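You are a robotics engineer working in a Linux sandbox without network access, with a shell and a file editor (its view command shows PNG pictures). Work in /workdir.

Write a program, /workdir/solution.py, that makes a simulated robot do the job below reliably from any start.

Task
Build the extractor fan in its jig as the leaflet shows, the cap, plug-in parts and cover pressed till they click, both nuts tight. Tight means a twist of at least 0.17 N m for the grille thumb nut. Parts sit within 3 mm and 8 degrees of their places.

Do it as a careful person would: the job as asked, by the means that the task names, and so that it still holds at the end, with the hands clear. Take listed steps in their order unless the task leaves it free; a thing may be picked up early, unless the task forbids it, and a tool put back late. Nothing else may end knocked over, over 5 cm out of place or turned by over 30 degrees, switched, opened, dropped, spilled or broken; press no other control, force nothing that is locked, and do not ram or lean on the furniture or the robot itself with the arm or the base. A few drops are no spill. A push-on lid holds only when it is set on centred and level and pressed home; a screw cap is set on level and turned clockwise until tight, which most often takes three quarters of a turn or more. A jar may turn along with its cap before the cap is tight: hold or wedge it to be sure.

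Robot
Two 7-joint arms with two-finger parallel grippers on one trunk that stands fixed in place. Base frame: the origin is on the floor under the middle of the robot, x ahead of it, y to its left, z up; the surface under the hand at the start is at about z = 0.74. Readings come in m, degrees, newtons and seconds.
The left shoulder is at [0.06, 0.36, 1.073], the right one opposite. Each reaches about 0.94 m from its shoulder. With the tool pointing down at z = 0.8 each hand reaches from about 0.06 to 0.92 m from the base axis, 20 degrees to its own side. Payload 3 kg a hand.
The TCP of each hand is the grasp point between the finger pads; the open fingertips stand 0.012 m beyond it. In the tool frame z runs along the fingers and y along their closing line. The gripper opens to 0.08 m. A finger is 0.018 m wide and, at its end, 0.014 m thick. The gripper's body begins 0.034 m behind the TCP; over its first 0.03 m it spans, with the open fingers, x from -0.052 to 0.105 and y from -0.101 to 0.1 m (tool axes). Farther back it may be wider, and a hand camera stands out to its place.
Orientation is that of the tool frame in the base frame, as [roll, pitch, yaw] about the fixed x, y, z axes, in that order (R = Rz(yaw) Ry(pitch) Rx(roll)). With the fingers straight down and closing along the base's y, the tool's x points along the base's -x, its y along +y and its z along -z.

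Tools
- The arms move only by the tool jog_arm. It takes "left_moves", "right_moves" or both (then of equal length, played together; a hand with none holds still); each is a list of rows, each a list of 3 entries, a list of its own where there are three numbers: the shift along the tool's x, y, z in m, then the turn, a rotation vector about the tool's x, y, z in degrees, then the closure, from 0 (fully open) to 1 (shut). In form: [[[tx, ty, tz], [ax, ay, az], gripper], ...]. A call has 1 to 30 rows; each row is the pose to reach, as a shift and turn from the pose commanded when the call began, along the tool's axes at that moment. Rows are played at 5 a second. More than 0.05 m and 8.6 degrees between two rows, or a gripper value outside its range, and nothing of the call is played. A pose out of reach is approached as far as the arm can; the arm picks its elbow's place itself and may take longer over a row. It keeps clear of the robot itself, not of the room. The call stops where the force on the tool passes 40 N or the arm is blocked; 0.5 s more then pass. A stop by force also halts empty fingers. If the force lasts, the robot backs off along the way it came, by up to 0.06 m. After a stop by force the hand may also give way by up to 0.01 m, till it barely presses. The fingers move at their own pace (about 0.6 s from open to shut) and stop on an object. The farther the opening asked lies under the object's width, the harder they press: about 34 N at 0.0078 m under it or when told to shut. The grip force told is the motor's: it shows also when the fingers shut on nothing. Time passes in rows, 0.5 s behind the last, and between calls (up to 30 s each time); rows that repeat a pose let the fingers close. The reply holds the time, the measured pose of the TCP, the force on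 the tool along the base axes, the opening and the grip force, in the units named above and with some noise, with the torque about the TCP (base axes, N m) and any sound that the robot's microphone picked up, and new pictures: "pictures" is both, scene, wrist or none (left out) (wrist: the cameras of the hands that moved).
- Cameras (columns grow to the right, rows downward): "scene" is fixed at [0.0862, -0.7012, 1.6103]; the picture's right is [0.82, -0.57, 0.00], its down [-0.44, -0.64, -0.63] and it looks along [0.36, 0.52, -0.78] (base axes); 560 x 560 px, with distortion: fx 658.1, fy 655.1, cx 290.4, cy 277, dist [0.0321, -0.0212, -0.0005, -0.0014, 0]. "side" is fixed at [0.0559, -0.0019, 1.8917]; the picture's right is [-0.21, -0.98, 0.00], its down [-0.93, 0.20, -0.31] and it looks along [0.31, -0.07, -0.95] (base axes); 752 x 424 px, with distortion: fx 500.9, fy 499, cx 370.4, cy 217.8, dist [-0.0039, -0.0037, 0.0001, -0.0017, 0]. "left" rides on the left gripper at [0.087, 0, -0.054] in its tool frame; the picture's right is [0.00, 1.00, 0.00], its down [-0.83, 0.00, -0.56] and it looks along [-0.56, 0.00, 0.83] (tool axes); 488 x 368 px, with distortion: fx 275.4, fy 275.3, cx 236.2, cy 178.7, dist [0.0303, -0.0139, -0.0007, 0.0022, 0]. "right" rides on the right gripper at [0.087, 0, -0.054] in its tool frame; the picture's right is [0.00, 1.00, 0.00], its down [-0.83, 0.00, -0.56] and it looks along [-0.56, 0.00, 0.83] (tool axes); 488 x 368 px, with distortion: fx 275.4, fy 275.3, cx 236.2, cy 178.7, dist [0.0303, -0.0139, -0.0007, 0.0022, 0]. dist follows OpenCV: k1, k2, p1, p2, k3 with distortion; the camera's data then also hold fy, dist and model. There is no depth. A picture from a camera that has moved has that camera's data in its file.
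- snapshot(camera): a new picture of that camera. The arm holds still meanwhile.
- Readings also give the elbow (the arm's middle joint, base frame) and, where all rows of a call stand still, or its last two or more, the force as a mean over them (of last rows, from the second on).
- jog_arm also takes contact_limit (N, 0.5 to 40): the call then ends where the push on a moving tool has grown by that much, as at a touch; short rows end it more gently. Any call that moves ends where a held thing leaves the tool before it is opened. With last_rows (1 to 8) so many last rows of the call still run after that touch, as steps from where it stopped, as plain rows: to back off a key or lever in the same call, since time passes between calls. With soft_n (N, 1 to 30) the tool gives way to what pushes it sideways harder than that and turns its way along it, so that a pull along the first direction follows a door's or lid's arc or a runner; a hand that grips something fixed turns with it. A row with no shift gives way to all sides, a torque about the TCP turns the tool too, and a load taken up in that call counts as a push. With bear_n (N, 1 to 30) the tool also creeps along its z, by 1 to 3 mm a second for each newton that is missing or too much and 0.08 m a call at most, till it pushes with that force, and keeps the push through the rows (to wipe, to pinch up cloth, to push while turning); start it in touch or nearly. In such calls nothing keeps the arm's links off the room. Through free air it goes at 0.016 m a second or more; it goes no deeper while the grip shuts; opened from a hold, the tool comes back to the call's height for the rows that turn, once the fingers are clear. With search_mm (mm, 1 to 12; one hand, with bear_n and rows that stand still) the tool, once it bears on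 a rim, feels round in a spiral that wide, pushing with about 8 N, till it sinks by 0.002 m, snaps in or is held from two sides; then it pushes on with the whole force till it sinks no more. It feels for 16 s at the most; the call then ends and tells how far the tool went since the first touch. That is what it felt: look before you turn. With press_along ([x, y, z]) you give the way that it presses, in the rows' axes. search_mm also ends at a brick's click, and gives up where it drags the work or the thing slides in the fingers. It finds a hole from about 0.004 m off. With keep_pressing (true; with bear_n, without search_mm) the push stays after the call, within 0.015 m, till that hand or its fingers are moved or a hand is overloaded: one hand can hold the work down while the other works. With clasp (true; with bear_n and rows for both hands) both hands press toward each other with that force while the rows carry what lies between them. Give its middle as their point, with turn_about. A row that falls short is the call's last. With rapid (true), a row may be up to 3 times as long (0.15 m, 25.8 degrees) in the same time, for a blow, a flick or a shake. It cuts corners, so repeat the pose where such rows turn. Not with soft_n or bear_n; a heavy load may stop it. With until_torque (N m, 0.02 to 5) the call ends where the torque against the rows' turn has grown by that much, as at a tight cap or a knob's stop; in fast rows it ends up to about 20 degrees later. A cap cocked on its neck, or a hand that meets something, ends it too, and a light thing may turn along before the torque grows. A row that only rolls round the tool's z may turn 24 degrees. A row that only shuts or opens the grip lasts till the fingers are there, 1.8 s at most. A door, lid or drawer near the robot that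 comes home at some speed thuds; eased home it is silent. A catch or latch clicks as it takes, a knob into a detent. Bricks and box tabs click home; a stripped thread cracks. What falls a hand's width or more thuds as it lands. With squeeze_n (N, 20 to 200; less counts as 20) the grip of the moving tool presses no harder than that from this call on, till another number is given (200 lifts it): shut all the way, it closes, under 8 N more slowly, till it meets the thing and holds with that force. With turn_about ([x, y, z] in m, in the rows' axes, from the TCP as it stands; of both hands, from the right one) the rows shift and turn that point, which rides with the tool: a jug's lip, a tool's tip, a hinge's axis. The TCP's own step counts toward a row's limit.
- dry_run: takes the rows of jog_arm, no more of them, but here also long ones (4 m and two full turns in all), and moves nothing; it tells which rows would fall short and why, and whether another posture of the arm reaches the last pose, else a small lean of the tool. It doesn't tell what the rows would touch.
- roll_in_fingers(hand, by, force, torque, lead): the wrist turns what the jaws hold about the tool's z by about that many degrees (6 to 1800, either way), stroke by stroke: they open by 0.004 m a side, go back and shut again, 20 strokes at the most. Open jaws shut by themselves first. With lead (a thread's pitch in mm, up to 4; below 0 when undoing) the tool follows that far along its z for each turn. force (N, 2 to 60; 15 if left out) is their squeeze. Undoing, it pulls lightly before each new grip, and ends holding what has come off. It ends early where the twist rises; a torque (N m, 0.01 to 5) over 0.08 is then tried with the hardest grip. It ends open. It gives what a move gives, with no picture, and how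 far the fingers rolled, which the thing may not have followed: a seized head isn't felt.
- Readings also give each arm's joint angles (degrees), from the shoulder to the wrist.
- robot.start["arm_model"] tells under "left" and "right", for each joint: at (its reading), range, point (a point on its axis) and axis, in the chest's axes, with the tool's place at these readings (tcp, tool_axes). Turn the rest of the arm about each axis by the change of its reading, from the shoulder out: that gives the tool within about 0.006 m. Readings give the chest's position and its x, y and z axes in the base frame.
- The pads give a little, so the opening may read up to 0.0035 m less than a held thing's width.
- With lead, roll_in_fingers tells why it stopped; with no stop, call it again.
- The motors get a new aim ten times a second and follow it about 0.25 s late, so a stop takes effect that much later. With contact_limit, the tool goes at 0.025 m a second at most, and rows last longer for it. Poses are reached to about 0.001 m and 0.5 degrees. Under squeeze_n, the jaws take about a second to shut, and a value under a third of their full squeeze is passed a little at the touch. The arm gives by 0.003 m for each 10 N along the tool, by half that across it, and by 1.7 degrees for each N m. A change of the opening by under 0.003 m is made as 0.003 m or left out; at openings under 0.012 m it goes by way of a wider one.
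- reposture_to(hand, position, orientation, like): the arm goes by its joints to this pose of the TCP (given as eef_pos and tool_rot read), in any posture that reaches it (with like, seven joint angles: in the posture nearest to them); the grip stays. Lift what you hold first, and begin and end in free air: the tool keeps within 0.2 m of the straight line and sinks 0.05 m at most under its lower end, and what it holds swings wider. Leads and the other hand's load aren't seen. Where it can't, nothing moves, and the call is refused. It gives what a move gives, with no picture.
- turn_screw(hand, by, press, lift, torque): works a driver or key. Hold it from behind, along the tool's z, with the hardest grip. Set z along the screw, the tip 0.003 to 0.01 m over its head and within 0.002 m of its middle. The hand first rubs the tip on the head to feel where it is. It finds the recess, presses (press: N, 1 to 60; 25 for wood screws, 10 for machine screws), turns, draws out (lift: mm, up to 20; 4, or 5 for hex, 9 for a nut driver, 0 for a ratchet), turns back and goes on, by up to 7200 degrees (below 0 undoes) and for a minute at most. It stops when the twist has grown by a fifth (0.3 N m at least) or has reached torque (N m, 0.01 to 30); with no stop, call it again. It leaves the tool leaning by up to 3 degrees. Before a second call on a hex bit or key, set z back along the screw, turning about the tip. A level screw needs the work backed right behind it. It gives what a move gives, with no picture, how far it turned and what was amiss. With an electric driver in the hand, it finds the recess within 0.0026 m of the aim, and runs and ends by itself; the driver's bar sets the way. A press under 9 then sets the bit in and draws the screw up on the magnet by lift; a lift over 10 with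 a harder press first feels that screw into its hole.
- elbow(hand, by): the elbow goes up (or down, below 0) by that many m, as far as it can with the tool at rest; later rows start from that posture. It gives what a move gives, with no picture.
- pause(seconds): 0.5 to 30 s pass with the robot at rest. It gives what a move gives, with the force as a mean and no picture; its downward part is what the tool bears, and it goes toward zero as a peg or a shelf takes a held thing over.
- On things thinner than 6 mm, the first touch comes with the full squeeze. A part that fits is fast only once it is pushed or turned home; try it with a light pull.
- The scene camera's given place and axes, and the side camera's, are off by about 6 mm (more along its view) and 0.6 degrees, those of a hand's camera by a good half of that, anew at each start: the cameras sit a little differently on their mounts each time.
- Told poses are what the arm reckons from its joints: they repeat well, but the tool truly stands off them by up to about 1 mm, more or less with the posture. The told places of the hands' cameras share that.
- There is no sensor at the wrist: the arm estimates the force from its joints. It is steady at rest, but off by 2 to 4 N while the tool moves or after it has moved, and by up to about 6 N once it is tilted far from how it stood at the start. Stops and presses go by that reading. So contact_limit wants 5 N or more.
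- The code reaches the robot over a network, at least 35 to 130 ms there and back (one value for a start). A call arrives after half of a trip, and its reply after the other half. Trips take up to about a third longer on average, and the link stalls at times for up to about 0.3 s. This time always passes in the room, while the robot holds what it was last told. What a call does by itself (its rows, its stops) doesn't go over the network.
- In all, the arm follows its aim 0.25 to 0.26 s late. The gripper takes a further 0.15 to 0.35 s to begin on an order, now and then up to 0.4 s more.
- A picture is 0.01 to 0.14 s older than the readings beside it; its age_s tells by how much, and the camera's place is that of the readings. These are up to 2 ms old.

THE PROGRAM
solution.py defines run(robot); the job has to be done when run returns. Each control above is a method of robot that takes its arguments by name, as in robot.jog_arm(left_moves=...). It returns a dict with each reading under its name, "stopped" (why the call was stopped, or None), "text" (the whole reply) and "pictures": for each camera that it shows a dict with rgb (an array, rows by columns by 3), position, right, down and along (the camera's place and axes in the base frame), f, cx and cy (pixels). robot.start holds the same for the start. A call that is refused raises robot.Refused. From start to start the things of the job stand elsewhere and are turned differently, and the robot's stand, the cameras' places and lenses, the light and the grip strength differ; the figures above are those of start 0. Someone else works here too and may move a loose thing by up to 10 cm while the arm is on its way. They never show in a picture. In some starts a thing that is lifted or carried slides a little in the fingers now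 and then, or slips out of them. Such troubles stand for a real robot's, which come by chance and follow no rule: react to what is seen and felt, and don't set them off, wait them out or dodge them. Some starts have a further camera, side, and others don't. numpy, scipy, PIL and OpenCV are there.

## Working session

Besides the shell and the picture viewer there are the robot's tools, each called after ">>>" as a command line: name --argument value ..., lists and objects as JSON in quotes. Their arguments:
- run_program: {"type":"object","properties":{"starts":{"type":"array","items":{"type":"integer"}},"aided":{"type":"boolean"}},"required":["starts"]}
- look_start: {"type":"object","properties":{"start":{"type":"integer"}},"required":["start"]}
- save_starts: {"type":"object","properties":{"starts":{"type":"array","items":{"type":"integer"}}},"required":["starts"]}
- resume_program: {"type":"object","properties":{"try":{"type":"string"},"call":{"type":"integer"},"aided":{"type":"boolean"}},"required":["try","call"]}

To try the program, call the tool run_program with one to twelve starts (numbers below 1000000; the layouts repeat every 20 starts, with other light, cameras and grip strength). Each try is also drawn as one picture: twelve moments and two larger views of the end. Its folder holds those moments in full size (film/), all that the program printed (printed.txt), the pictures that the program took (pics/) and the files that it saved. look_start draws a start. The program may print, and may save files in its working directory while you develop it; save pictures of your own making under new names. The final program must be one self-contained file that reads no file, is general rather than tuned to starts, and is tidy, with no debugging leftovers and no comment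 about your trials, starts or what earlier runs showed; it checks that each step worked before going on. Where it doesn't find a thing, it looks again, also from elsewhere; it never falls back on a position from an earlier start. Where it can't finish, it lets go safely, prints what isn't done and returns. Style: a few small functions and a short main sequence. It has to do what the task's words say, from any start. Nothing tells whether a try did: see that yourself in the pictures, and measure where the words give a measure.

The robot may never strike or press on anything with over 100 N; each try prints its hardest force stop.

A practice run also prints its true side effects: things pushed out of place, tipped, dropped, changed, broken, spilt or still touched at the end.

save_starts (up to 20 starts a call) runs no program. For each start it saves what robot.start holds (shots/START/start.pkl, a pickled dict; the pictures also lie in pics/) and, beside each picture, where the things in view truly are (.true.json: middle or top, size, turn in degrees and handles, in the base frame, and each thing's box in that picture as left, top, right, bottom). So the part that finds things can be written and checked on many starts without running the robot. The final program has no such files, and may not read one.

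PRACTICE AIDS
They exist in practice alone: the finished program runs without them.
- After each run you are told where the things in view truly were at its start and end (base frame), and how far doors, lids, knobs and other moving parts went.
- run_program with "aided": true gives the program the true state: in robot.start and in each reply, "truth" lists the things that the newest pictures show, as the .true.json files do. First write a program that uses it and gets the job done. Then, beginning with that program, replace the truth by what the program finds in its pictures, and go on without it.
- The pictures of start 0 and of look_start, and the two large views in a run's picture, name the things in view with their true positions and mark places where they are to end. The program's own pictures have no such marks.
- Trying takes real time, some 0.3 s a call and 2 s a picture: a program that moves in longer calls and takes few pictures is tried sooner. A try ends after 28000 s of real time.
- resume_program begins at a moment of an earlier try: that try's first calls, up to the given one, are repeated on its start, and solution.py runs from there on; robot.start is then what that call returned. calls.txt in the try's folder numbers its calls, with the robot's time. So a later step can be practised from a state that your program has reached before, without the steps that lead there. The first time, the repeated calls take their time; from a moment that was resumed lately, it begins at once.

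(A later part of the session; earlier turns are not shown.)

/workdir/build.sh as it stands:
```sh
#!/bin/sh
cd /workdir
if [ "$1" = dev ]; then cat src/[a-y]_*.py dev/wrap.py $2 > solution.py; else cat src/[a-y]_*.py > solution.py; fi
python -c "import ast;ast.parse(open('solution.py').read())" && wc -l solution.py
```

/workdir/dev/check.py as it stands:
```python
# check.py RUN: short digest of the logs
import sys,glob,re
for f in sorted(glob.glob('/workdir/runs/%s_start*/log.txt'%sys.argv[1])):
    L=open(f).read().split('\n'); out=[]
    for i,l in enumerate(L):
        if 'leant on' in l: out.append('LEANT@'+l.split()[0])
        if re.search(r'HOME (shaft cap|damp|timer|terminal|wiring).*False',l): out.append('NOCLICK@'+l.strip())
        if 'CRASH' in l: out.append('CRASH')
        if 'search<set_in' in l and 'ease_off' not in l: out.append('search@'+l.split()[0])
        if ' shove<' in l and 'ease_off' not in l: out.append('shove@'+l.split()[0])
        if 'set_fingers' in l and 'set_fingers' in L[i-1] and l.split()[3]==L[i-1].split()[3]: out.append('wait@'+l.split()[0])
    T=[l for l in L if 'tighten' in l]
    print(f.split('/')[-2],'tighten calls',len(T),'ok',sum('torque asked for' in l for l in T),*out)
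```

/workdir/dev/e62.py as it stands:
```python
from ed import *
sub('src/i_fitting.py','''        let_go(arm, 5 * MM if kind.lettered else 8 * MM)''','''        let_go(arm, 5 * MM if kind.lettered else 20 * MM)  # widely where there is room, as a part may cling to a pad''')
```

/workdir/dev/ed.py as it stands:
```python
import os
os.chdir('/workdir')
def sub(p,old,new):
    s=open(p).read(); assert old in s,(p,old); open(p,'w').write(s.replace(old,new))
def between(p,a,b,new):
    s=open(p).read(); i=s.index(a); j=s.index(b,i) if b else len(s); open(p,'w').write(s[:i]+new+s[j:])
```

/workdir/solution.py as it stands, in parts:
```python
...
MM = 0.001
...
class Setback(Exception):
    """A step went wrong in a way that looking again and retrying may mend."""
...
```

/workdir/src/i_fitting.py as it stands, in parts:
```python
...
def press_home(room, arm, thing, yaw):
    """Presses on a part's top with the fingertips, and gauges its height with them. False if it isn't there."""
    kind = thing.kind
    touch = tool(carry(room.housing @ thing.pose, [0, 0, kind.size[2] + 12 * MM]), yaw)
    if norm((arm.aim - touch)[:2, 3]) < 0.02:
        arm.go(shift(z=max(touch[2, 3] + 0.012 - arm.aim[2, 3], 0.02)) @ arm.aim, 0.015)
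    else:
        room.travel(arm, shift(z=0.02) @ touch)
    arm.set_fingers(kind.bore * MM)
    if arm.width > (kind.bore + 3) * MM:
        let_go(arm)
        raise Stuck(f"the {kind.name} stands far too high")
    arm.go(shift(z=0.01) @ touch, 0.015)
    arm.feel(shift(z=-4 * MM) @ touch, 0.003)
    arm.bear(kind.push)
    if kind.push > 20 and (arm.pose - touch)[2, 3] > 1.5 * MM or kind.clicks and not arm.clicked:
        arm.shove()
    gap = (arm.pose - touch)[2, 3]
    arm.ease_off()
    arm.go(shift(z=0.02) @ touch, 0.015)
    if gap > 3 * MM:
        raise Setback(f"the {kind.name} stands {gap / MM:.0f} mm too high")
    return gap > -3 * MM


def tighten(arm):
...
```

>>> run_program --starts '[215,216,217,218,219,220,221,222,223,224,225,226]' --aided false

```text
start 215: the program ran to its end; ended at 1810 s after 834 calls; force stops 0; side effects: none; picture: runs/045_start215/film.png
truly, at the start (base frame, m): fan motor middle [0.396, -0.104, 0.775], turned 33.0 degrees; fan impeller middle [0.441, 0.283, 0.753], turned -157.0 degrees; capacitor middle [0.407, -0.018, 0.753], turned 22.0 degrees; grille spacer middle [0.365, -0.248, 0.755], turned 8.0 degrees; grille spacer middle [0.411, -0.314, 0.755], turned 23.0 degrees; fan grille middle [0.647, 0.199, 0.749], turned 175.0 degrees; shaft cap middle [0.365, 0.147, 0.747], turned -138.0 degrees; timer module middle [0.626, -0.444, 0.748], turned -175.0 degrees; damp sensor middle [0.673, -0.317, 0.748], turned -133.0 degrees; terminal block middle [0.501, -0.231, 0.747], turned -149.0 degrees; wiring cover middle [0.589, -0.269, 0.756], turned 19.0 degrees; grille thumb nut middle [0.683, -0.185, 0.747], turned 148.0 degrees; grille thumb nut middle [0.434, -0.264, 0.747],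 turned -152.0 degrees; fan housing middle [0.545, -0.05, 0.807], turned -90.0 degrees; extractor fan leaflet middle [0.852, -0.13, 0.873], turned -86.0 degrees
truly, at the end (base frame, m): fan motor middle [0.545, -0.025, 0.797], turned 47.0 degrees; fan impeller middle [0.544, -0.026, 0.81], turned 179.0 degrees; capacitor middle [0.559, -0.119, 0.826], turned -37.0 degrees; grille spacer middle [0.594, -0.074, 0.828], turned 76.0 degrees; grille spacer middle [0.496, 0.024, 0.828], turned 53.0 degrees; fan grille middle [0.545, -0.025, 0.852], turned 90.0 degrees; shaft cap middle [0.545, -0.025, 0.83], turned -169.0 degrees; timer module middle [0.499, -0.119, 0.825], turned -91.0 degrees; damp sensor middle [0.528, -0.119, 0.825], turned 91.0 degrees; terminal block middle [0.589, -0.119, 0.825], turned -90.0 degrees; wiring cover middle [0.544, -0.119, 0.829], turned 90.0 degrees; grille thumb nut middle [0.594, -0.074, 0.855], turned 78.0 degrees; grille thumb nut middle [0.496, 0.024, 0.855], turned -162.0 degrees
Trying again: the damp sensor slipped out of the fingers.
Trying again: the timer module slipped out of the fingers.
Trying again: the terminal block slipped out of the fingers.
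Trying again: the terminal block slipped out of the fingers.
Trying again: the spacer slipped out of the fingers.
Trying again: the spacer slipped out of the fingers.

start 216: the program ran to its end; ended at 1247 s after 550 calls; force stops 0; side effects: none; picture: runs/045_start216/film.png
truly, at the start (base frame, m): fan motor middle [0.496, 0.163, 0.775], turned 9.0 degrees; fan impeller middle [0.594, 0.343, 0.753], turned -6.0 degrees; capacitor middle [0.567, -0.28, 0.753], turned 170.0 degrees; grille spacer middle [0.432, -0.306, 0.755], turned 74.0 degrees; grille spacer middle [0.401, -0.103, 0.755], turned 35.0 degrees; fan grille middle [0.746, 0.379, 0.749], turned 112.0 degrees; shaft cap middle [0.43, 0.088, 0.747], turned 176.0 degrees; timer module middle [0.582, -0.364, 0.748], turned -78.0 degrees; damp sensor middle [0.443, -0.191, 0.748], turned -121.0 degrees; terminal block middle [0.464, -0.103, 0.747], turned 31.0 degrees; wiring cover middle [0.811, -0.353, 0.756], turned 150.0 degrees; grille thumb nut middle [0.707, -0.084, 0.747], turned 137.0 degrees; grille thumb nut middle [0.627, -0.231, 0.747], turned 157.0 degrees; fan housing middle [0.595, 0.0, 0.807], turned -90.0 degrees; extractor fan leaflet middle [0.916, 0.032, 0.873], turned -96.0 degrees
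truly, at the end (base frame, m): fan motor middle [0.596, 0.025, 0.797], turned 26.0 degrees; fan impeller middle [0.597, 0.024, 0.81], turned -43.0 degrees; capacitor middle [0.61, -0.069, 0.826], turned -174.0 degrees; grille spacer middle [0.546, 0.074, 0.828], turned 104.0 degrees; grille spacer middle [0.645, -0.023, 0.828], turned 36.0 degrees; fan grille middle [0.596, 0.026, 0.852], turned 90.0 degrees; shaft cap middle [0.596, 0.025, 0.83], turned 162.0 degrees; timer module middle [0.551, -0.069, 0.825], turned -91.0 degrees; damp sensor middle [0.58, -0.069, 0.825], turned 89.0 degrees; terminal block middle [0.641, -0.069, 0.825], turned 90.0 degrees; wiring cover middle [0.596, -0.069, 0.829], turned 90.0 degrees; grille thumb nut middle [0.547, 0.074, 0.855], turned 137.0 degrees; grille thumb nut middle [0.645, -0.024, 0.855], turned 159.0 degrees

start 217: the program ran to its end; ended at 1331 s after 558 calls; force stops 0; side effects: none; picture: runs/045_start217/film.png
truly, at the start (base frame, m): fan motor middle [0.663, 0.098, 0.775], turned -39.0 degrees; fan impeller middle [0.434, 0.27, 0.753], turned 167.0 degrees; capacitor middle [0.58, -0.254, 0.753], turned 147.0 degrees; grille spacer middle [0.422, -0.251, 0.755], turned 47.0 degrees; grille spacer middle [0.66, -0.264, 0.755], turned -168.0 degrees; fan grille middle [0.622, 0.275, 0.749], turned 89.0 degrees; shaft cap middle [0.497, 0.127, 0.747], turned 7.0 degrees; timer module middle [0.567, -0.334, 0.748], turned 136.0 degrees; damp sensor middle [0.402, -0.438, 0.748], turned 72.0 degrees; terminal block middle [0.528, -0.447, 0.747], turned -44.0 degrees; wiring cover middle [0.62, -0.435, 0.756], turned -44.0 degrees; grille thumb nut middle [0.356, -0.072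, 0.747], turned -14.0 degrees; grille thumb nut middle [0.443, -0.334, 0.747], turned -146.0 degrees; fan housing middle [0.545, -0.05, 0.807], turned -90.0 degrees
truly, at the end (base frame, m): fan motor middle [0.545, -0.025, 0.797], turned -58.0 degrees; fan impeller middle [0.545, -0.024, 0.81], turned 134.0 degrees; capacitor middle [0.558, -0.119, 0.826], turned -168.0 degrees; grille spacer middle [0.496, 0.024, 0.828], turned 45.0 degrees; grille spacer middle [0.593, -0.075, 0.828], turned -153.0 degrees; fan grille middle [0.545, -0.026, 0.852], turned 90.0 degrees; shaft cap middle [0.545, -0.025, 0.83], turned 46.0 degrees; timer module middle [0.499, -0.119, 0.825], turned 90.0 degrees; terminal block middle [0.589, -0.12, 0.825], turned 90.0 degrees; wiring cover middle [0.544, -0.119, 0.829], turned -90.0 degrees; grille thumb nut middle [0.594, -0.075, 0.855], turned 18.0 degrees; grille thumb nut middle [0.496, 0.024, 0.855], turned -130.0 degrees
Trying again: the motor slipped out of the fingers.

start 218: the program ran to its end; ended at 1336 s after 576 calls; force stops 0; side effects: none; picture: runs/045_start218/film.png
truly, at the start (base frame, m): fan motor middle [0.426, 0.259, 0.775], turned 114.0 degrees; fan impeller middle [0.374, 0.393, 0.753], turned 59.0 degrees; capacitor middle [0.301, -0.242, 0.753], turned -85.0 degrees; grille spacer middle [0.581, -0.098, 0.755], turned 141.0 degrees; grille spacer middle [0.395, -0.417, 0.755], turned 108.0 degrees; fan grille middle [0.57, 0.425, 0.749], turned 84.0 degrees; shaft cap middle [0.631, 0.226, 0.747], turned 111.0 degrees; timer module middle [0.353, 0.089, 0.748], turned -72.0 degrees; damp sensor middle [0.534, -0.25, 0.748], turned 151.0 degrees; terminal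 block middle [0.662, -0.112, 0.747], turned -127.0 degrees; wiring cover middle [0.429, -0.336, 0.756], turned -96.0 degrees; grille thumb nut middle [0.629, -0.051, 0.747], turned -71.0 degrees; grille thumb nut middle [0.353, -0.139, 0.747], turned -84.0 degrees; fan housing middle [0.495, 0.05, 0.807], turned -90.0 degrees; extractor fan leaflet middle [0.806, 0.168, 0.873], turned -101.0 degrees
truly, at the end (base frame, m): fan motor middle [0.495, 0.076, 0.797], turned 57.0 degrees; fan impeller middle [0.495, 0.076, 0.81], turned 17.0 degrees; capacitor middle [0.508, -0.019, 0.826], turned -29.0 degrees; grille spacer middle [0.544, 0.026, 0.828], turned 135.0 degrees; grille spacer middle [0.447, 0.125, 0.828], turned 169.0 degrees; fan grille middle [0.495, 0.075, 0.852], turned 90.0 degrees; shaft cap middle [0.495, 0.076, 0.83], turned 99.0 degrees; timer module middle [0.449, -0.019, 0.825], turned -92.0 degrees; damp sensor middle [0.478, -0.019, 0.825], turned 89.0 degrees; terminal block middle [0.539, -0.019, 0.825], turned -89.0 degrees; wiring cover middle [0.494, -0.019, 0.829], turned -91.0 degrees; grille thumb nut middle [0.544, 0.026, 0.855], turned -143.0 degrees; grille thumb nut middle [0.446, 0.124, 0.855], turned -79.0 degrees
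Trying again: the damp sensor is not where it was.
Trying again: the capacitor slipped out of the fingers.

start 219: the program ran to its end; ended at 1295 s after 538 calls; force stops 1, the hardest at 40 N; side effects: none; picture: runs/045_start219/film.png
truly, at the start (base frame, m): fan motor middle [0.685, 0.222, 0.775], turned 50.0 degrees; fan impeller middle [0.598, 0.356, 0.753], turned -128.0 degrees; capacitor middle [0.527, -0.193, 0.753], turned 174.0 degrees; grille spacer middle [0.808, -0.079, 0.755], turned -149.0 degrees; grille spacer middle [0.511, -0.12, 0.755], turned 142.0 degrees; fan grille middle [0.808, 0.381, 0.749], turned -9.0 degrees; shaft cap middle [0.458, 0.0, 0.747], turned -55.0 degrees; timer module middle [0.577, -0.33, 0.748], turned -140.0 degrees; damp sensor middle [0.468, -0.363, 0.748], turned -103.0 degrees; terminal block middle [0.582, -0.136, 0.747], turned -166.0 degrees; wiring cover middle [0.707, -0.174, 0.756], turned 27.0 degrees; grille thumb nut middle [0.504, -0.284, 0.747], turned 80.0 degrees; grille thumb nut middle [0.596, -0.391, 0.747], turned -63.0 degrees; fan housing middle [0.645, 0.05, 0.807], turned -90.0 degrees
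truly, at the end (base frame, m): fan motor middle [0.646, 0.076, 0.797], turned -11.0 degrees; fan impeller middle [0.646, 0.075, 0.81], turned -159.0 degrees; capacitor middle [0.66, -0.018, 0.826], turned -171.0 degrees; grille spacer middle [0.694, 0.026, 0.828], turned -135.0 degrees; grille spacer middle [0.597, 0.124, 0.828], turned 157.0 degrees; fan grille middle [0.646, 0.075, 0.852], turned -90.0 degrees; shaft cap middle [0.646, 0.076, 0.83], turned -43.0 degrees; timer module middle [0.601, -0.019, 0.825], turned -90.0 degrees; damp sensor middle [0.63, -0.019, 0.825], turned 0.0 degrees; terminal block middle [0.691, -0.019, 0.825], turned 90.0 degrees; wiring cover middle [0.646, -0.019, 0.829], turned 90.0 degrees; grille thumb nut middle [0.695, 0.026, 0.855], turned 84.0 degrees; grille thumb nut middle [0.596, 0.124, 0.855], turned -94.0 degrees
Trying again: the terminal block slipped out of the fingers.

start 220: the program ran to its end; ended at 1308 s after 571 calls; force stops 0; side effects: none; picture: runs/045_start220/film.png
truly, at the start (base frame, m): fan motor middle [0.355, 0.134, 0.775], turned 116.0 degrees; fan impeller middle [0.375, 0.336, 0.753], turned -141.0 degrees; capacitor middle [0.632, -0.143, 0.753], turned -119.0 degrees; grille spacer middle [0.303, -0.117, 0.755], turned -3.0 degrees; grille spacer middle [0.57, -0.196, 0.755], turned 55.0 degrees; fan grille middle [0.556, 0.337, 0.749], turned -54.0 degrees; shaft cap middle [0.341, 0.199, 0.747], turned 57.0 degrees; timer module middle [0.652, -0.037, 0.748], turned 90.0 degrees; damp sensor middle [0.37, -0.09, 0.748], turned -136.0 degrees; terminal block middle [0.437, -0.427, 0.747], turned 168.0 degrees; wiring cover middle [0.609, -0.407, 0.756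], turned 69.0 degrees; grille thumb nut middle [0.482, -0.241, 0.747], turned -77.0 degrees; grille thumb nut middle [0.339, -0.185, 0.747], turned 18.0 degrees; fan housing middle [0.495, -0.05, 0.807], turned -90.0 degrees; extractor fan leaflet middle [0.799, -0.172, 0.873], turned -90.0 degrees
truly, at the end (base frame, m): fan motor middle [0.495, -0.025, 0.797], turned 100.0 degrees; fan impeller middle [0.495, -0.025, 0.81], turned -174.0 degrees; capacitor middle [0.508, -0.12, 0.826], turned -75.0 degrees; grille spacer middle [0.446, 0.024, 0.828], turned 26.0 degrees; grille spacer middle [0.544, -0.075, 0.828], turned 93.0 degrees; fan grille middle [0.495, -0.025, 0.852], turned -91.0 degrees; shaft cap middle [0.495, -0.025, 0.83], turned 29.0 degrees; timer module middle [0.449, -0.119, 0.825], turned 90.0 degrees; damp sensor middle [0.478, -0.119, 0.825], turned 179.0 degrees; terminal block middle [0.539, -0.12, 0.825], turned -90.0 degrees; wiring cover middle [0.494, -0.119, 0.829], turned 90.0 degrees; grille thumb nut middle [0.544, -0.075, 0.855], turned -72.0 degrees; grille thumb nut middle [0.446, 0.024, 0.855], turned -84.0 degrees
Trying again: the timer module is not where it was.

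start 221: the program ran to its end; ended at 1197 s after 513 calls; force stops 0; side effects: none; picture: runs/045_start221/film.png
truly, at the start (base frame, m): fan motor middle [0.448, 0.178, 0.775], turned 66.0 degrees; fan impeller middle [0.514, 0.332, 0.753], turned -25.0 degrees; capacitor middle [0.52, -0.308, 0.753], turned 145.0 degrees; grille spacer middle [0.399, -0.236, 0.755], turned -48.0 degrees; grille spacer middle [0.551, -0.237, 0.755], turned -151.0 degrees; fan grille middle [0.772, 0.249, 0.749], turned 28.0 degrees; shaft cap middle [0.581, 0.216, 0.747], turned -22.0 degrees; timer module middle [0.403, 0.055, 0.748], turned -4.0 degrees; damp sensor middle [0.723, -0.296, 0.748], turned 66.0 degrees; terminal block middle [0.595, -0.258, 0.747], turned 62.0 degrees; wiring cover middle [0.739, -0.013, 0.756], turned -160.0 degrees; grille thumb nut middle [0.433, -0.096, 0.747], turned -106.0 degrees; grille thumb nut middle [0.611, -0.204, 0.747], turned -39.0 degrees; fan housing middle [0.595, -0.05, 0.807], turned -90.0 degrees; extractor fan leaflet middle [0.917, -0.106, 0.873], turned -96.0 degrees
truly, at the end (base frame, m): fan motor middle [0.595, -0.025, 0.797], turned 56.0 degrees; fan impeller middle [0.596, -0.026, 0.81], turned -46.0 degrees; capacitor middle [0.609, -0.119, 0.826], turned 161.0 degrees; grille spacer middle [0.547, 0.025, 0.828], turned -18.0 degrees; grille spacer middle [0.643, -0.075, 0.828], turned -136.0 degrees; fan grille middle [0.595, -0.025, 0.852], turned 89.0 degrees; shaft cap middle [0.595, -0.025, 0.83], turned -37.0 degrees; timer module middle [0.549, -0.119, 0.825], turned -91.0 degrees; damp sensor middle [0.578, -0.119, 0.825], turned 90.0 degrees; terminal block middle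 [0.639, -0.12, 0.825], turned 89.0 degrees; wiring cover middle [0.594, -0.119, 0.829], turned -91.0 degrees; grille thumb nut middle [0.547, 0.024, 0.855], turned -63.0 degrees; grille thumb nut middle [0.644, -0.075, 0.855], turned -48.0 degrees

start 222: the program ran to its end; ended at 1263 s after 545 calls; force stops 1, the hardest at 40 N; side effects: none; picture: runs/045_start222/film.png
truly, at the start (base frame, m): fan motor middle [0.339, 0.156, 0.775], turned -42.0 degrees; fan impeller middle [0.355, 0.336, 0.753], turned -21.0 degrees; capacitor middle [0.452, -0.122, 0.753], turned 130.0 degrees; grille spacer middle [0.378, -0.091, 0.755], turned -44.0 degrees; grille spacer middle [0.447, -0.33, 0.755], turned -22.0 degrees; fan grille middle [0.501, 0.283, 0.749], turned -175.0 degrees; shaft cap middle [0.682, -0.057, 0.747], turned -164.0 degrees; timer module middle [0.299, -0.262, 0.748], turned 79.0 degrees; damp sensor middle [0.409, -0.166, 0.748], turned 107.0 degrees; terminal block middle [0.353, 0.056, 0.747], turned -30.0 degrees; wiring cover middle [0.615, -0.158, 0.756], turned -10.0 degrees; grille thumb nut middle [0.527, -0.113, 0.747], turned -5.0 degrees; grille thumb nut middle [0.327, -0.176, 0.747], turned 168.0 degrees; fan housing middle [0.495, 0.05, 0.807], turned -90.0 degrees; extractor fan leaflet middle [0.829, 0.083, 0.873], turned -90.0 degrees
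truly, at the end (base frame, m): fan motor middle [0.495, 0.076, 0.797], turned -55.0 degrees; fan impeller middle [0.496, 0.076, 0.81], turned -42.0 degrees; capacitor middle [0.51, -0.019, 0.826], turned 100.0 degrees; grille spacer middle [0.545, 0.027, 0.828], turned -29.0 degrees; grille spacer middle [0.446, 0.124, 0.828], turned 24.0 degrees; fan grille middle [0.495, 0.076, 0.852], turned 90.0 degrees; shaft cap middle [0.495, 0.076, 0.83], turned -177.0 degrees; timer module middle [0.451, -0.019, 0.825], turned 91.0 degrees; damp sensor middle [0.48, -0.019, 0.825], turned 90.0 degrees; terminal block middle [0.541, -0.019, 0.825], turned -88.0 degrees; wiring cover middle [0.496, -0.019, 0.829], turned -90.0 degrees; grille thumb nut middle [0.544, 0.026, 0.855], turned -9.0 degrees; grille thumb nut middle [0.446, 0.124, 0.855], turned -175.0 degrees

start 223: the program ran to its end; ended at 1283 s after 559 calls; force stops 0; side effects: none; picture: runs/045_start223/film.png
truly, at the start (base frame, m): fan motor middle [0.321, -0.015, 0.775], turned 95.0 degrees; fan impeller middle [0.294, 0.433, 0.753], turned 19.0 degrees; capacitor middle [0.557, -0.041, 0.753], turned 53.0 degrees; grille spacer middle [0.302, 0.088, 0.755], turned 26.0 degrees; grille spacer middle [0.274, 0.041, 0.755], turned 104.0 degrees; fan grille middle [0.53, 0.386, 0.749], turned -99.0 degrees; shaft cap middle [0.586, 0.188, 0.747], turned 42.0 degrees; timer module middle [0.374, -0.177, 0.748], turned 136.0 degrees; damp sensor middle [0.431, -0.242, 0.748], turned 73.0 degrees; terminal block middle [0.512, -0.056, 0.747], turned 61.0 degrees; wiring cover middle [0.483, -0.152, 0.756], turned -98.0 degrees; grille thumb nut middle [0.394, -0.084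, 0.747], turned 98.0 degrees; grille thumb nut middle [0.62, 0.019, 0.747], turned 100.0 degrees; extractor fan leaflet middle [0.757, -0.003, 0.873], turned -88.0 degrees; fan housing middle [0.445, 0.1, 0.807], turned -90.0 degrees
truly, at the end (base frame, m): fan motor middle [0.446, 0.126, 0.797], turned 94.0 degrees; fan impeller middle [0.446, 0.125, 0.81], turned -47.0 degrees; grille spacer middle [0.495, 0.077, 0.828], turned -64.0 degrees; grille spacer middle [0.397, 0.175, 0.828], turned 163.0 degrees; fan grille middle [0.445, 0.126, 0.852], turned -90.0 degrees; shaft cap middle [0.446, 0.126, 0.83], turned 10.0 degrees; timer module middle [0.401, 0.031, 0.825], turned 89.0 degrees; damp sensor middle [0.43, 0.031, 0.825], turned 92.0 degrees; wiring cover middle [0.446, 0.031, 0.829], turned -90.0 degrees; grille thumb nut middle [0.396, 0.174, 0.855], turned 99.0 degrees; grille thumb nut middle [0.495, 0.076, 0.855], turned 31.0 degrees
Trying again: the thumb nut slipped out of the fingers.

start 224: the program ran to its end; ended at 1183 s after 510 calls; force stops 0; side effects: none; picture: runs/045_start224/film.png
truly, at the start (base frame, m): fan motor middle [0.48, 0.142, 0.775], turned 40.0 degrees; fan impeller middle [0.472, 0.285, 0.753], turned 157.0 degrees; capacitor middle [0.778, -0.139, 0.753], turned 149.0 degrees; grille spacer middle [0.62, -0.18, 0.755], turned -180.0 degrees; grille spacer middle [0.522, -0.053, 0.755], turned -108.0 degrees; fan grille middle [0.548, 0.494, 0.749], turned -114.0 degrees; shaft cap middle [0.623, 0.288, 0.747], turned -159.0 degrees; timer module middle [0.46, -0.107, 0.748], turned 26.0 degrees; damp sensor middle [0.722, -0.172, 0.748], turned -60.0 degrees; terminal block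 middle [0.653, -0.218, 0.747], turned -10.0 degrees; wiring cover middle [0.64, -0.095, 0.756], turned -40.0 degrees; grille thumb nut middle [0.739, -0.077, 0.747], turned -10.0 degrees; grille thumb nut middle [0.459, -0.044, 0.747], turned 29.0 degrees; fan housing middle [0.645, 0.1, 0.807], turned -90.0 degrees
truly, at the end (base frame, m): fan motor middle [0.646, 0.125, 0.797], turned 43.0 degrees; fan impeller middle [0.646, 0.125, 0.81], turned 139.0 degrees; capacitor middle [0.66, 0.031, 0.826], turned 165.0 degrees; grille spacer middle [0.596, 0.173, 0.828], turned -149.0 degrees; grille spacer middle [0.695, 0.077, 0.828], turned 147.0 degrees; fan grille middle [0.645, 0.125, 0.852], turned -90.0 degrees; shaft cap middle [0.646, 0.125, 0.83], turned -83.0 degrees; timer module middle [0.601, 0.031, 0.825], turned 90.0 degrees; damp sensor middle [0.63, 0.031, 0.825], turned -1.0 degrees; terminal block middle [0.691, 0.031, 0.825], turned 90.0 degrees; wiring cover middle [0.646, 0.031, 0.829], turned -90.0 degrees; grille thumb nut middle [0.694, 0.076, 0.855], turned -22.0 degrees; grille thumb nut middle [0.596, 0.174, 0.855], turned 48.0 degrees

start 225: the program ran to its end; ended at 1750 s after 795 calls; force stops 0; side effects: none; picture: runs/045_start225/film.png
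truly, at the start (base frame, m): fan motor middle [0.347, 0.196, 0.775], turned 166.0 degrees; fan impeller middle [0.544, 0.338, 0.753], turned -30.0 degrees; capacitor middle [0.335, -0.048, 0.753], turned -106.0 degrees; grille spacer middle [0.513, -0.201, 0.755], turned -70.0 degrees; grille spacer middle [0.662, -0.031, 0.755], turned 10.0 degrees; fan grille middle [0.715, 0.358, 0.749], turned 10.0 degrees; shaft cap middle [0.484, 0.244, 0.747], turned 167.0 degrees; timer module middle [0.363, 0.025, 0.748], turned 12.0 degrees; damp sensor middle [0.404, -0.364, 0.748], turned 58.0 degrees; terminal block middle [0.559, -0.258, 0.747], turned 83.0 degrees; wiring cover middle [0.513, -0.379, 0.756], turned 168.0 degrees; grille thumb nut middle [0.367, -0.096, 0.747], turned -145.0 degrees; grille thumb nut middle [0.44, -0.14, 0.747], turned 137.0 degrees; fan housing middle [0.495, 0.05, 0.807], turned -90.0 degrees; extractor fan leaflet middle [0.802, -0.023, 0.873], turned -91.0 degrees
truly, at the end (base frame, m): fan motor middle [0.496, 0.075, 0.797], turned 147.0 degrees; fan impeller middle [0.496, 0.074, 0.81], turned -57.0 degrees; capacitor middle [0.509, -0.019, 0.826], turned -58.0 degrees; grille spacer middle [0.447, 0.124, 0.828], turned -43.0 degrees; grille spacer middle [0.544, 0.025, 0.828], turned 69.0 degrees; fan grille middle [0.496, 0.074, 0.852], turned -91.0 degrees; shaft cap middle [0.496, 0.075, 0.83], turned 92.0 degrees; timer module middle [0.449, -0.019, 0.825], turned 89.0 degrees; damp sensor middle [0.478, -0.019, 0.825], turned 90.0 degrees; terminal block middle [0.539, -0.02, 0.825], turned 90.0 degrees; wiring cover middle [0.494, -0.019, 0.829], turned -90.0 degrees; grille thumb nut middle [0.447, 0.124, 0.855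], turned -140.0 degrees; grille thumb nut middle [0.544, 0.025, 0.855], turned 139.0 degrees
Trying again: the motor slipped out of the fingers.
Trying again: the capacitor slipped out of the fingers.
Trying again: the capacitor slipped out of the fingers.
Trying again: the grille slipped out of the fingers.

start 226: the program ran to its end; ended at 1207 s after 534 calls; force stops 0; side effects: none; picture: runs/045_start226/film.png
truly, at the start (base frame, m): fan motor middle [0.493, 0.297, 0.775], turned -128.0 degrees; fan impeller middle [0.653, 0.394, 0.753], turned -7.0 degrees; capacitor middle [0.743, 0.029, 0.753], turned 154.0 degrees; grille spacer middle [0.467, 0.101, 0.755], turned 128.0 degrees; grille spacer middle [0.381, -0.234, 0.755], turned -85.0 degrees; fan grille middle [0.711, 0.191, 0.749], turned 97.0 degrees; shaft cap middle [0.416, 0.097, 0.747], turned -91.0 degrees; timer module middle [0.572, -0.356, 0.748], turned 3.0 degrees; damp sensor middle [0.524, 0.192, 0.748], turned 89.0 degrees; terminal block middle [0.447, -0.075, 0.747], turned 61.0 degrees; wiring cover middle [0.787, -0.307, 0.756], turned 8.0 degrees; grille thumb nut middle [0.725, -0.157, 0.747], turned 144.0 degrees; grille thumb nut middle [0.44, -0.415, 0.747], turned -140.0 degrees; fan housing middle [0.595, 0.0, 0.807], turned -90.0 degrees; extractor fan leaflet middle [0.922, 0.099, 0.873], turned -84.0 degrees
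truly, at the end (base frame, m): fan motor middle [0.595, 0.025, 0.797], turned -163.0 degrees; fan impeller middle [0.596, 0.025, 0.81], turned -43.0 degrees; capacitor middle [0.608, -0.069, 0.826], turned 137.0 degrees; grille spacer middle [0.643, -0.024, 0.828], turned 96.0 degrees; grille spacer middle [0.547, 0.074, 0.828], turned -55.0 degrees; fan grille middle [0.595, 0.025, 0.852], turned 90.0 degrees; shaft cap middle [0.595, 0.025, 0.83], turned -107.0 degrees; timer module middle [0.549, -0.069, 0.825], turned 89.0 degrees; damp sensor middle [0.578, -0.069, 0.825], turned 0.0 degrees; terminal block middle [0.639, -0.069, 0.825], turned 91.0 degrees; wiring cover middle [0.594, -0.069, 0.829], turned 90.0 degrees; grille thumb nut middle [0.644, -0.024, 0.855], turned 118.0 degrees; grille thumb nut middle [0.546, 0.074, 0.855], turned -100.0 degrees
```

```bash
cd /workdir; python dev/check.py 045 | sed 's/search@[0-9.]* *//g'; grep -h "tighten" runs/045_start215/log.txt | sed 's/ miss \[[^]]*\]//; s/ q \[[^]]*\]//' | cut -c1-420 | head -3; grep -h "force on the tool passed" runs/045_start2*/log.txt | sed 's/ miss \[[^]]*\]//; s/ q \[[^]]*\]//' | cut -c1-200; grep -c "slipped" runs/045_start*/printed.txt | awk -F: '{s+=$2} END {print s}'
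```

```text
045_start215 tighten calls 6 ok 2 
045_start216 tighten calls 6 ok 2 
045_start217 tighten calls 6 ok 2 
045_start218 tighten calls 6 ok 2 
045_start219 tighten calls 6 ok 2 
045_start220 tighten calls 6 ok 2 
045_start221 tighten calls 6 ok 2 
045_start222 tighten calls 6 ok 2 
045_start223 tighten calls 6 ok 2 
045_start224 tighten calls 6 ok 2 
045_start225 tighten calls 6 ok 2 
045_start226 tighten calls 6 ok 2 
1504.4    . r tighten                      [593.4 -74.6 865.7] [180.0, 0.5, 79.3] w37.8 g0 F [0.8, 1.8, -2.2] fingers rolled: 1090.0 | strokes: 7
1565.8    . r tighten                      [593.8 -74.4 862.9] [-179.6, -0.1, 78.5] w37.8 g0 F [1.6, 3.1, -1.2] fingers rolled: 900.0 | strokes: 6
1590.5    . r tighten                      [593.7 -74.3 862.5] [-179.7, -0.4, 138.5] w37.8 g0 F [1.1, 2.2, -1.0] fingers rolled: 136.0 | strokes: 3 | stopped: the twist at the wrist rose to the torque asked for
 193.7    . l stay<ease_off<press_home     [645.9  72.9 844.5] [-180.0, 0.1, -178.2] w10.0 g0 F [-1.6, 1.0, -0.3] stopped in row 8 (left hand): the force on the tool passed its limit at 40 N (the read
 206.4    . r stay<bear<press_home         [496.8  76.  834.8] [-179.8, -0.3, 179.9] w8.1 g0 F [-0.2, 3.2, 1.1] stopped in row 5 (right hand): the force on the tool passed its limit at 40 N (the readi
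14
```

```bash
cd /workdir && for s in 219 222; do grep -B6 -A2 "force on the tool passed" runs/045_start$s/log.txt | sed 's/ q \[[^]]*\]//; s/the force on the tool changed.*//; s/<press_home<press_home//' | cut -c1-290; done; grep -h "force on the tool passed" runs/0{30,31,33,37,40,41}_start*/log.txt | awk '{print $4, $5,$6,$7}' | head -20
```

```text
 183.3    . l stay<set_fingers<let_go      [646.2  73.9 822.3] [179.6, -0.6, -178.2] w25.9 g0 F [-2.0, 2.3, -1.0] miss [0. 0. 0.] 
 184.8    . l follow<go<press_home         [647.5  73.3 856.1] [179.5, -0.1, -178.2] w25.9 g0 F [-2.0, 1.0, -0.3] miss [ 1.3 -0.6  0.1] 
 186.6    . l stay<set_fingers<press_home  [647.   73.3 856.2] [179.5, 0.0, -178.2] w0.0 g28 F [-1.8, 1.7, -0.5] miss [ 0.5 -0.4  0.2] 
 187.4    . l follow<go<press_home         [645.9  73.3 854.2] [-180.0, 0.0, -178.2] w0.0 g28 F [-1.2, 1.8, 0.0] miss [ 0.2 -0.2  0.2] 
 189.2    . l feel   [647.2  72.6 844.3] [-180.0, 0.0, -178.2] w0.0 g28 F [-1.3, 1.5, 0.6] miss [ 1.5 -0.9  4.3] stopped in row 5 (left hand): 
 191.4    . l stay<bear<press_home         [647.3  72.5 844.2] [-179.9, 0.3, -178.2] w0.0 g28 F [-2.5, 2.2, 12.3] miss [ 1.6 -1.  -0.1] 
 193.7    . l stay<ease_off<press_home     [645.9  72.9 844.5] [-180.0, 0.1, -178.2] w10.0 g0 F [-1.6, 1.0, -0.3] miss [ 0.2 -0.6  0.2] stopped in row 8 (left hand): the force on the tool passed its limit at 40 N (the readings are from after the stop); the commanded pose is now the measure
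 194.7    . l follow<go<press_home         [645.8  73.2 863.7] [-180.0, 0.1, -178.2] w0.0 g0 F [-1.3, 0.6, -2.3] miss [ 0.1 -0.3 -0.3] 
 194.7 HOME motor clicked False
 198.0    . r stay<ease_off<set_in         [494.7  75.5 824.2] [179.9, 0.2, 179.9] w27.2 g41 F [0.3, 1.9, 0.3] miss [ -0.3   0.1 -31.8] 
 199.6    . r stay<set_fingers<let_go      [494.6  75.4 823.5] [179.9, 0.1, 179.9] w47.0 g0 F [-0.2, 1.7, -0.1] miss [-0.4 -0.  -0.7] 
 200.6    . r follow<go<press_home         [494.8  75.3 845.7] [179.9, 0.2, 179.9] w47.0 g0 F [0.2, 2.4, -0.2] miss [-0.2 -0.1 -1. ] 
 202.3    . r stay<set_fingers<press_home  [494.7  75.3 845.8] [179.9, 0.2, 179.9] w8.1 g0 F [0.2, 2.4, 0.0] miss [-0.3 -0.1 -0.7] 
 203.1    . r follow<go<press_home         [494.7  75.3 844. ] [-179.8, -0.3, 179.9] w8.1 g0 F [-0.2, 2.3, 0.0] miss [-0.2  0.  -0.7] 
 204.8    . r feel   [495.3  75.1 834.9] [-179.9, -0.3, 179.9] w8.1 g0 F [0.0, 3.1, 1.0] miss [ 0.4 -0.2  4.2] stopped in row 5 (right hand): 
 206.4    . r stay<bear<press_home         [496.8  76.  834.8] [-179.8, -0.3, 179.9] w8.1 g0 F [-0.2, 3.2, 1.1] miss [ 1.9  0.7 -0.1] stopped in row 5 (right hand): the force on the tool passed its limit at 40 N (the readings are from after the stop); the commanded pose is now the measured
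 208.6    . r stay<ease_off<press_home     [496.5  76.3 834.8] [-179.9, -0.2, 179.9] w8.3 g0 F [-0.3, 3.3, 2.0] miss [-0.3  0.3  0. ] 
 209.7    . r follow<go<press_home         [494.1  74.6 853.5] [180.0, 0.1, 179.9] w8.1 g0 F [1.1, 1.7, 0.4] miss [-0.8 -0.7 -1.2] 
shove<set_in [649.4 123.1 835.4]
shove<set_in [486.2 -15.4 837.
feel<press_home<press_home [494.8 75.7 844.1]
feel<set_down<move_aside [ 503.9 -540.
stay<search<set_in [ 577.9 -118.6
stay<bear<press_home [497.4 23.5 834.3]
feel<press_home<press_home [595.4 24. 844.7]
stay<bear<press_home [546.1 23.6 851.9]
```

```bash
cd /workdir && grep -H "force on the tool passed" runs/0{2[0-9],30,31,33,37,39,40,41,45}_start*/log.txt | sed -E 's/runs\/([0-9]+)_start([0-9]+).*\. [lr] ([^ ]+) +\[([^]]*)\].* (w[0-9.]+) .*limit at ([0-9]+) N.*/\6 \1:\2 \3 \4 \5/' | sort -rn | head -24
```

```text
62 023:31 stay<bear<press_home 495.4  21.6 849.3 w10.0
50 020:20 shove<set_in  455.  -119.7  838.4 w24.0
49 041:210 stay<bear<press_home 546.1  23.6 851.9 w0.0
49 027:123 stay<bear<set_in 440.8 123.9 835.  w13.7
48 023:30 shove<set_in 504.5 -66.3 844.4 w23.0
47 024:31 shove<press_home<press_home 455.3 -69.5 850.9 w1.9
46 020:20 shove<set_in  448.3 -123.8  838.5 w23.8
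45 027:125 shove<set_in<set_in 488.   72.5 845.5 w18.2
45 027:123 shove<press_home<press_home 446.6 124.4 843.5 w0.2
44 027:125 shove<set_in<set_in 491.6  76.3 845.6 w18.2
44 027:125 shove<set_in<set_in 491.6  72.7 846.  w18.2
44 027:122 shove<set_in<set_in 476.1 -19.2 844.2 w15.1
44 026:112 shove<press_home<press_home  500.6 -120.3  849.6 w6.7
43 031:154 shove<set_in 486.2 -15.4 837.  w23.8
43 020:20 shove<set_in  453.7 -117.8  842.9 w23.5
42 030:144 shove<set_in 649.4 123.1 835.4 w18.3
42 024:41 shove<press_home<press_home  579.9 -118.   850.5 w10.0
42 020:20 stay<bear<set_in  454.  -117.9  839.8 w23.5
42 020:20 go<route<approach  358.7 -116.5  827.  w26.9
41 027:122 shove<set_in<set_in 479.8 -20.4 839.  w15.4
41 023:30 stay<bear<set_in 529.3 -67.8 836.5 w15.0
40 045:222 stay<bear<press_home 496.8  76.  834.8 w8.1
40 045:219 stay<ease_off<press_home 645.9  72.9 844.5 w10.0
40 040:196 feel<press_home<press_home 595.4  24.  844.7 w8.8
```

```bash
cd /workdir/dev && cat > e64.py <<'EOF'
from ed import *
sub('src/i_fitting.py','''        raise Setback(f"the {kind.name} stands {gap / MM:.0f} mm too high")
''','''        raise Setback(f"the {kind.name} stands {gap / MM:.0f} mm too high")
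    if gap > -3 * MM and kind.clicks and not arm.clicked:
        raise Setback(f"the {kind.name} has not clicked")
''')
EOF
python e64.py; cd ..; ./build.sh; python - <<'EOF'
import ast,re
s=open('/workdir/solution.py').read(); t=ast.parse(s)
names=set()
for n in ast.walk(t):
    if isinstance(n,(ast.FunctionDef,ast.ClassDef)): names.add(n.name)
    if isinstance(n,(ast.Import,ast.ImportFrom)): names|={a.asname or a.name for a in n.names}
    if isinstance(n,ast.Name) and isinstance(n.ctx,ast.Store): names.add(n.id)
    if isinstance(n,ast.Attribute) and isinstance(n.ctx,ast.Store): names.add(n.attr)
print('used once:',[n for n in names if len(re.findall(r'\b%s\b'%n,s))<2])
print('longest line',max(map(len,s.split('\n'))),'| suspicious:',re.findall(r'truth|pickle|open\(|debug|TODO|\blog\(',s))
EOF
cp solution.py clean_046.py; grep -h "HOME" runs/0{30,31,33,37,39,40,41,45}_start*/log.txt | grep -E "cap |damp|timer|terminal|wiring" | grep -c True; grep -h "HOME" runs/0{30,31,33,37,39,40,41,45}_start*/log.txt | grep -E "cap |damp|timer|terminal|wiring" | grep -c False
```

```text
1409 solution.py
used once: []
longest line 154 | suspicious: ['log(', 'log(', 'log(']
426
0
```

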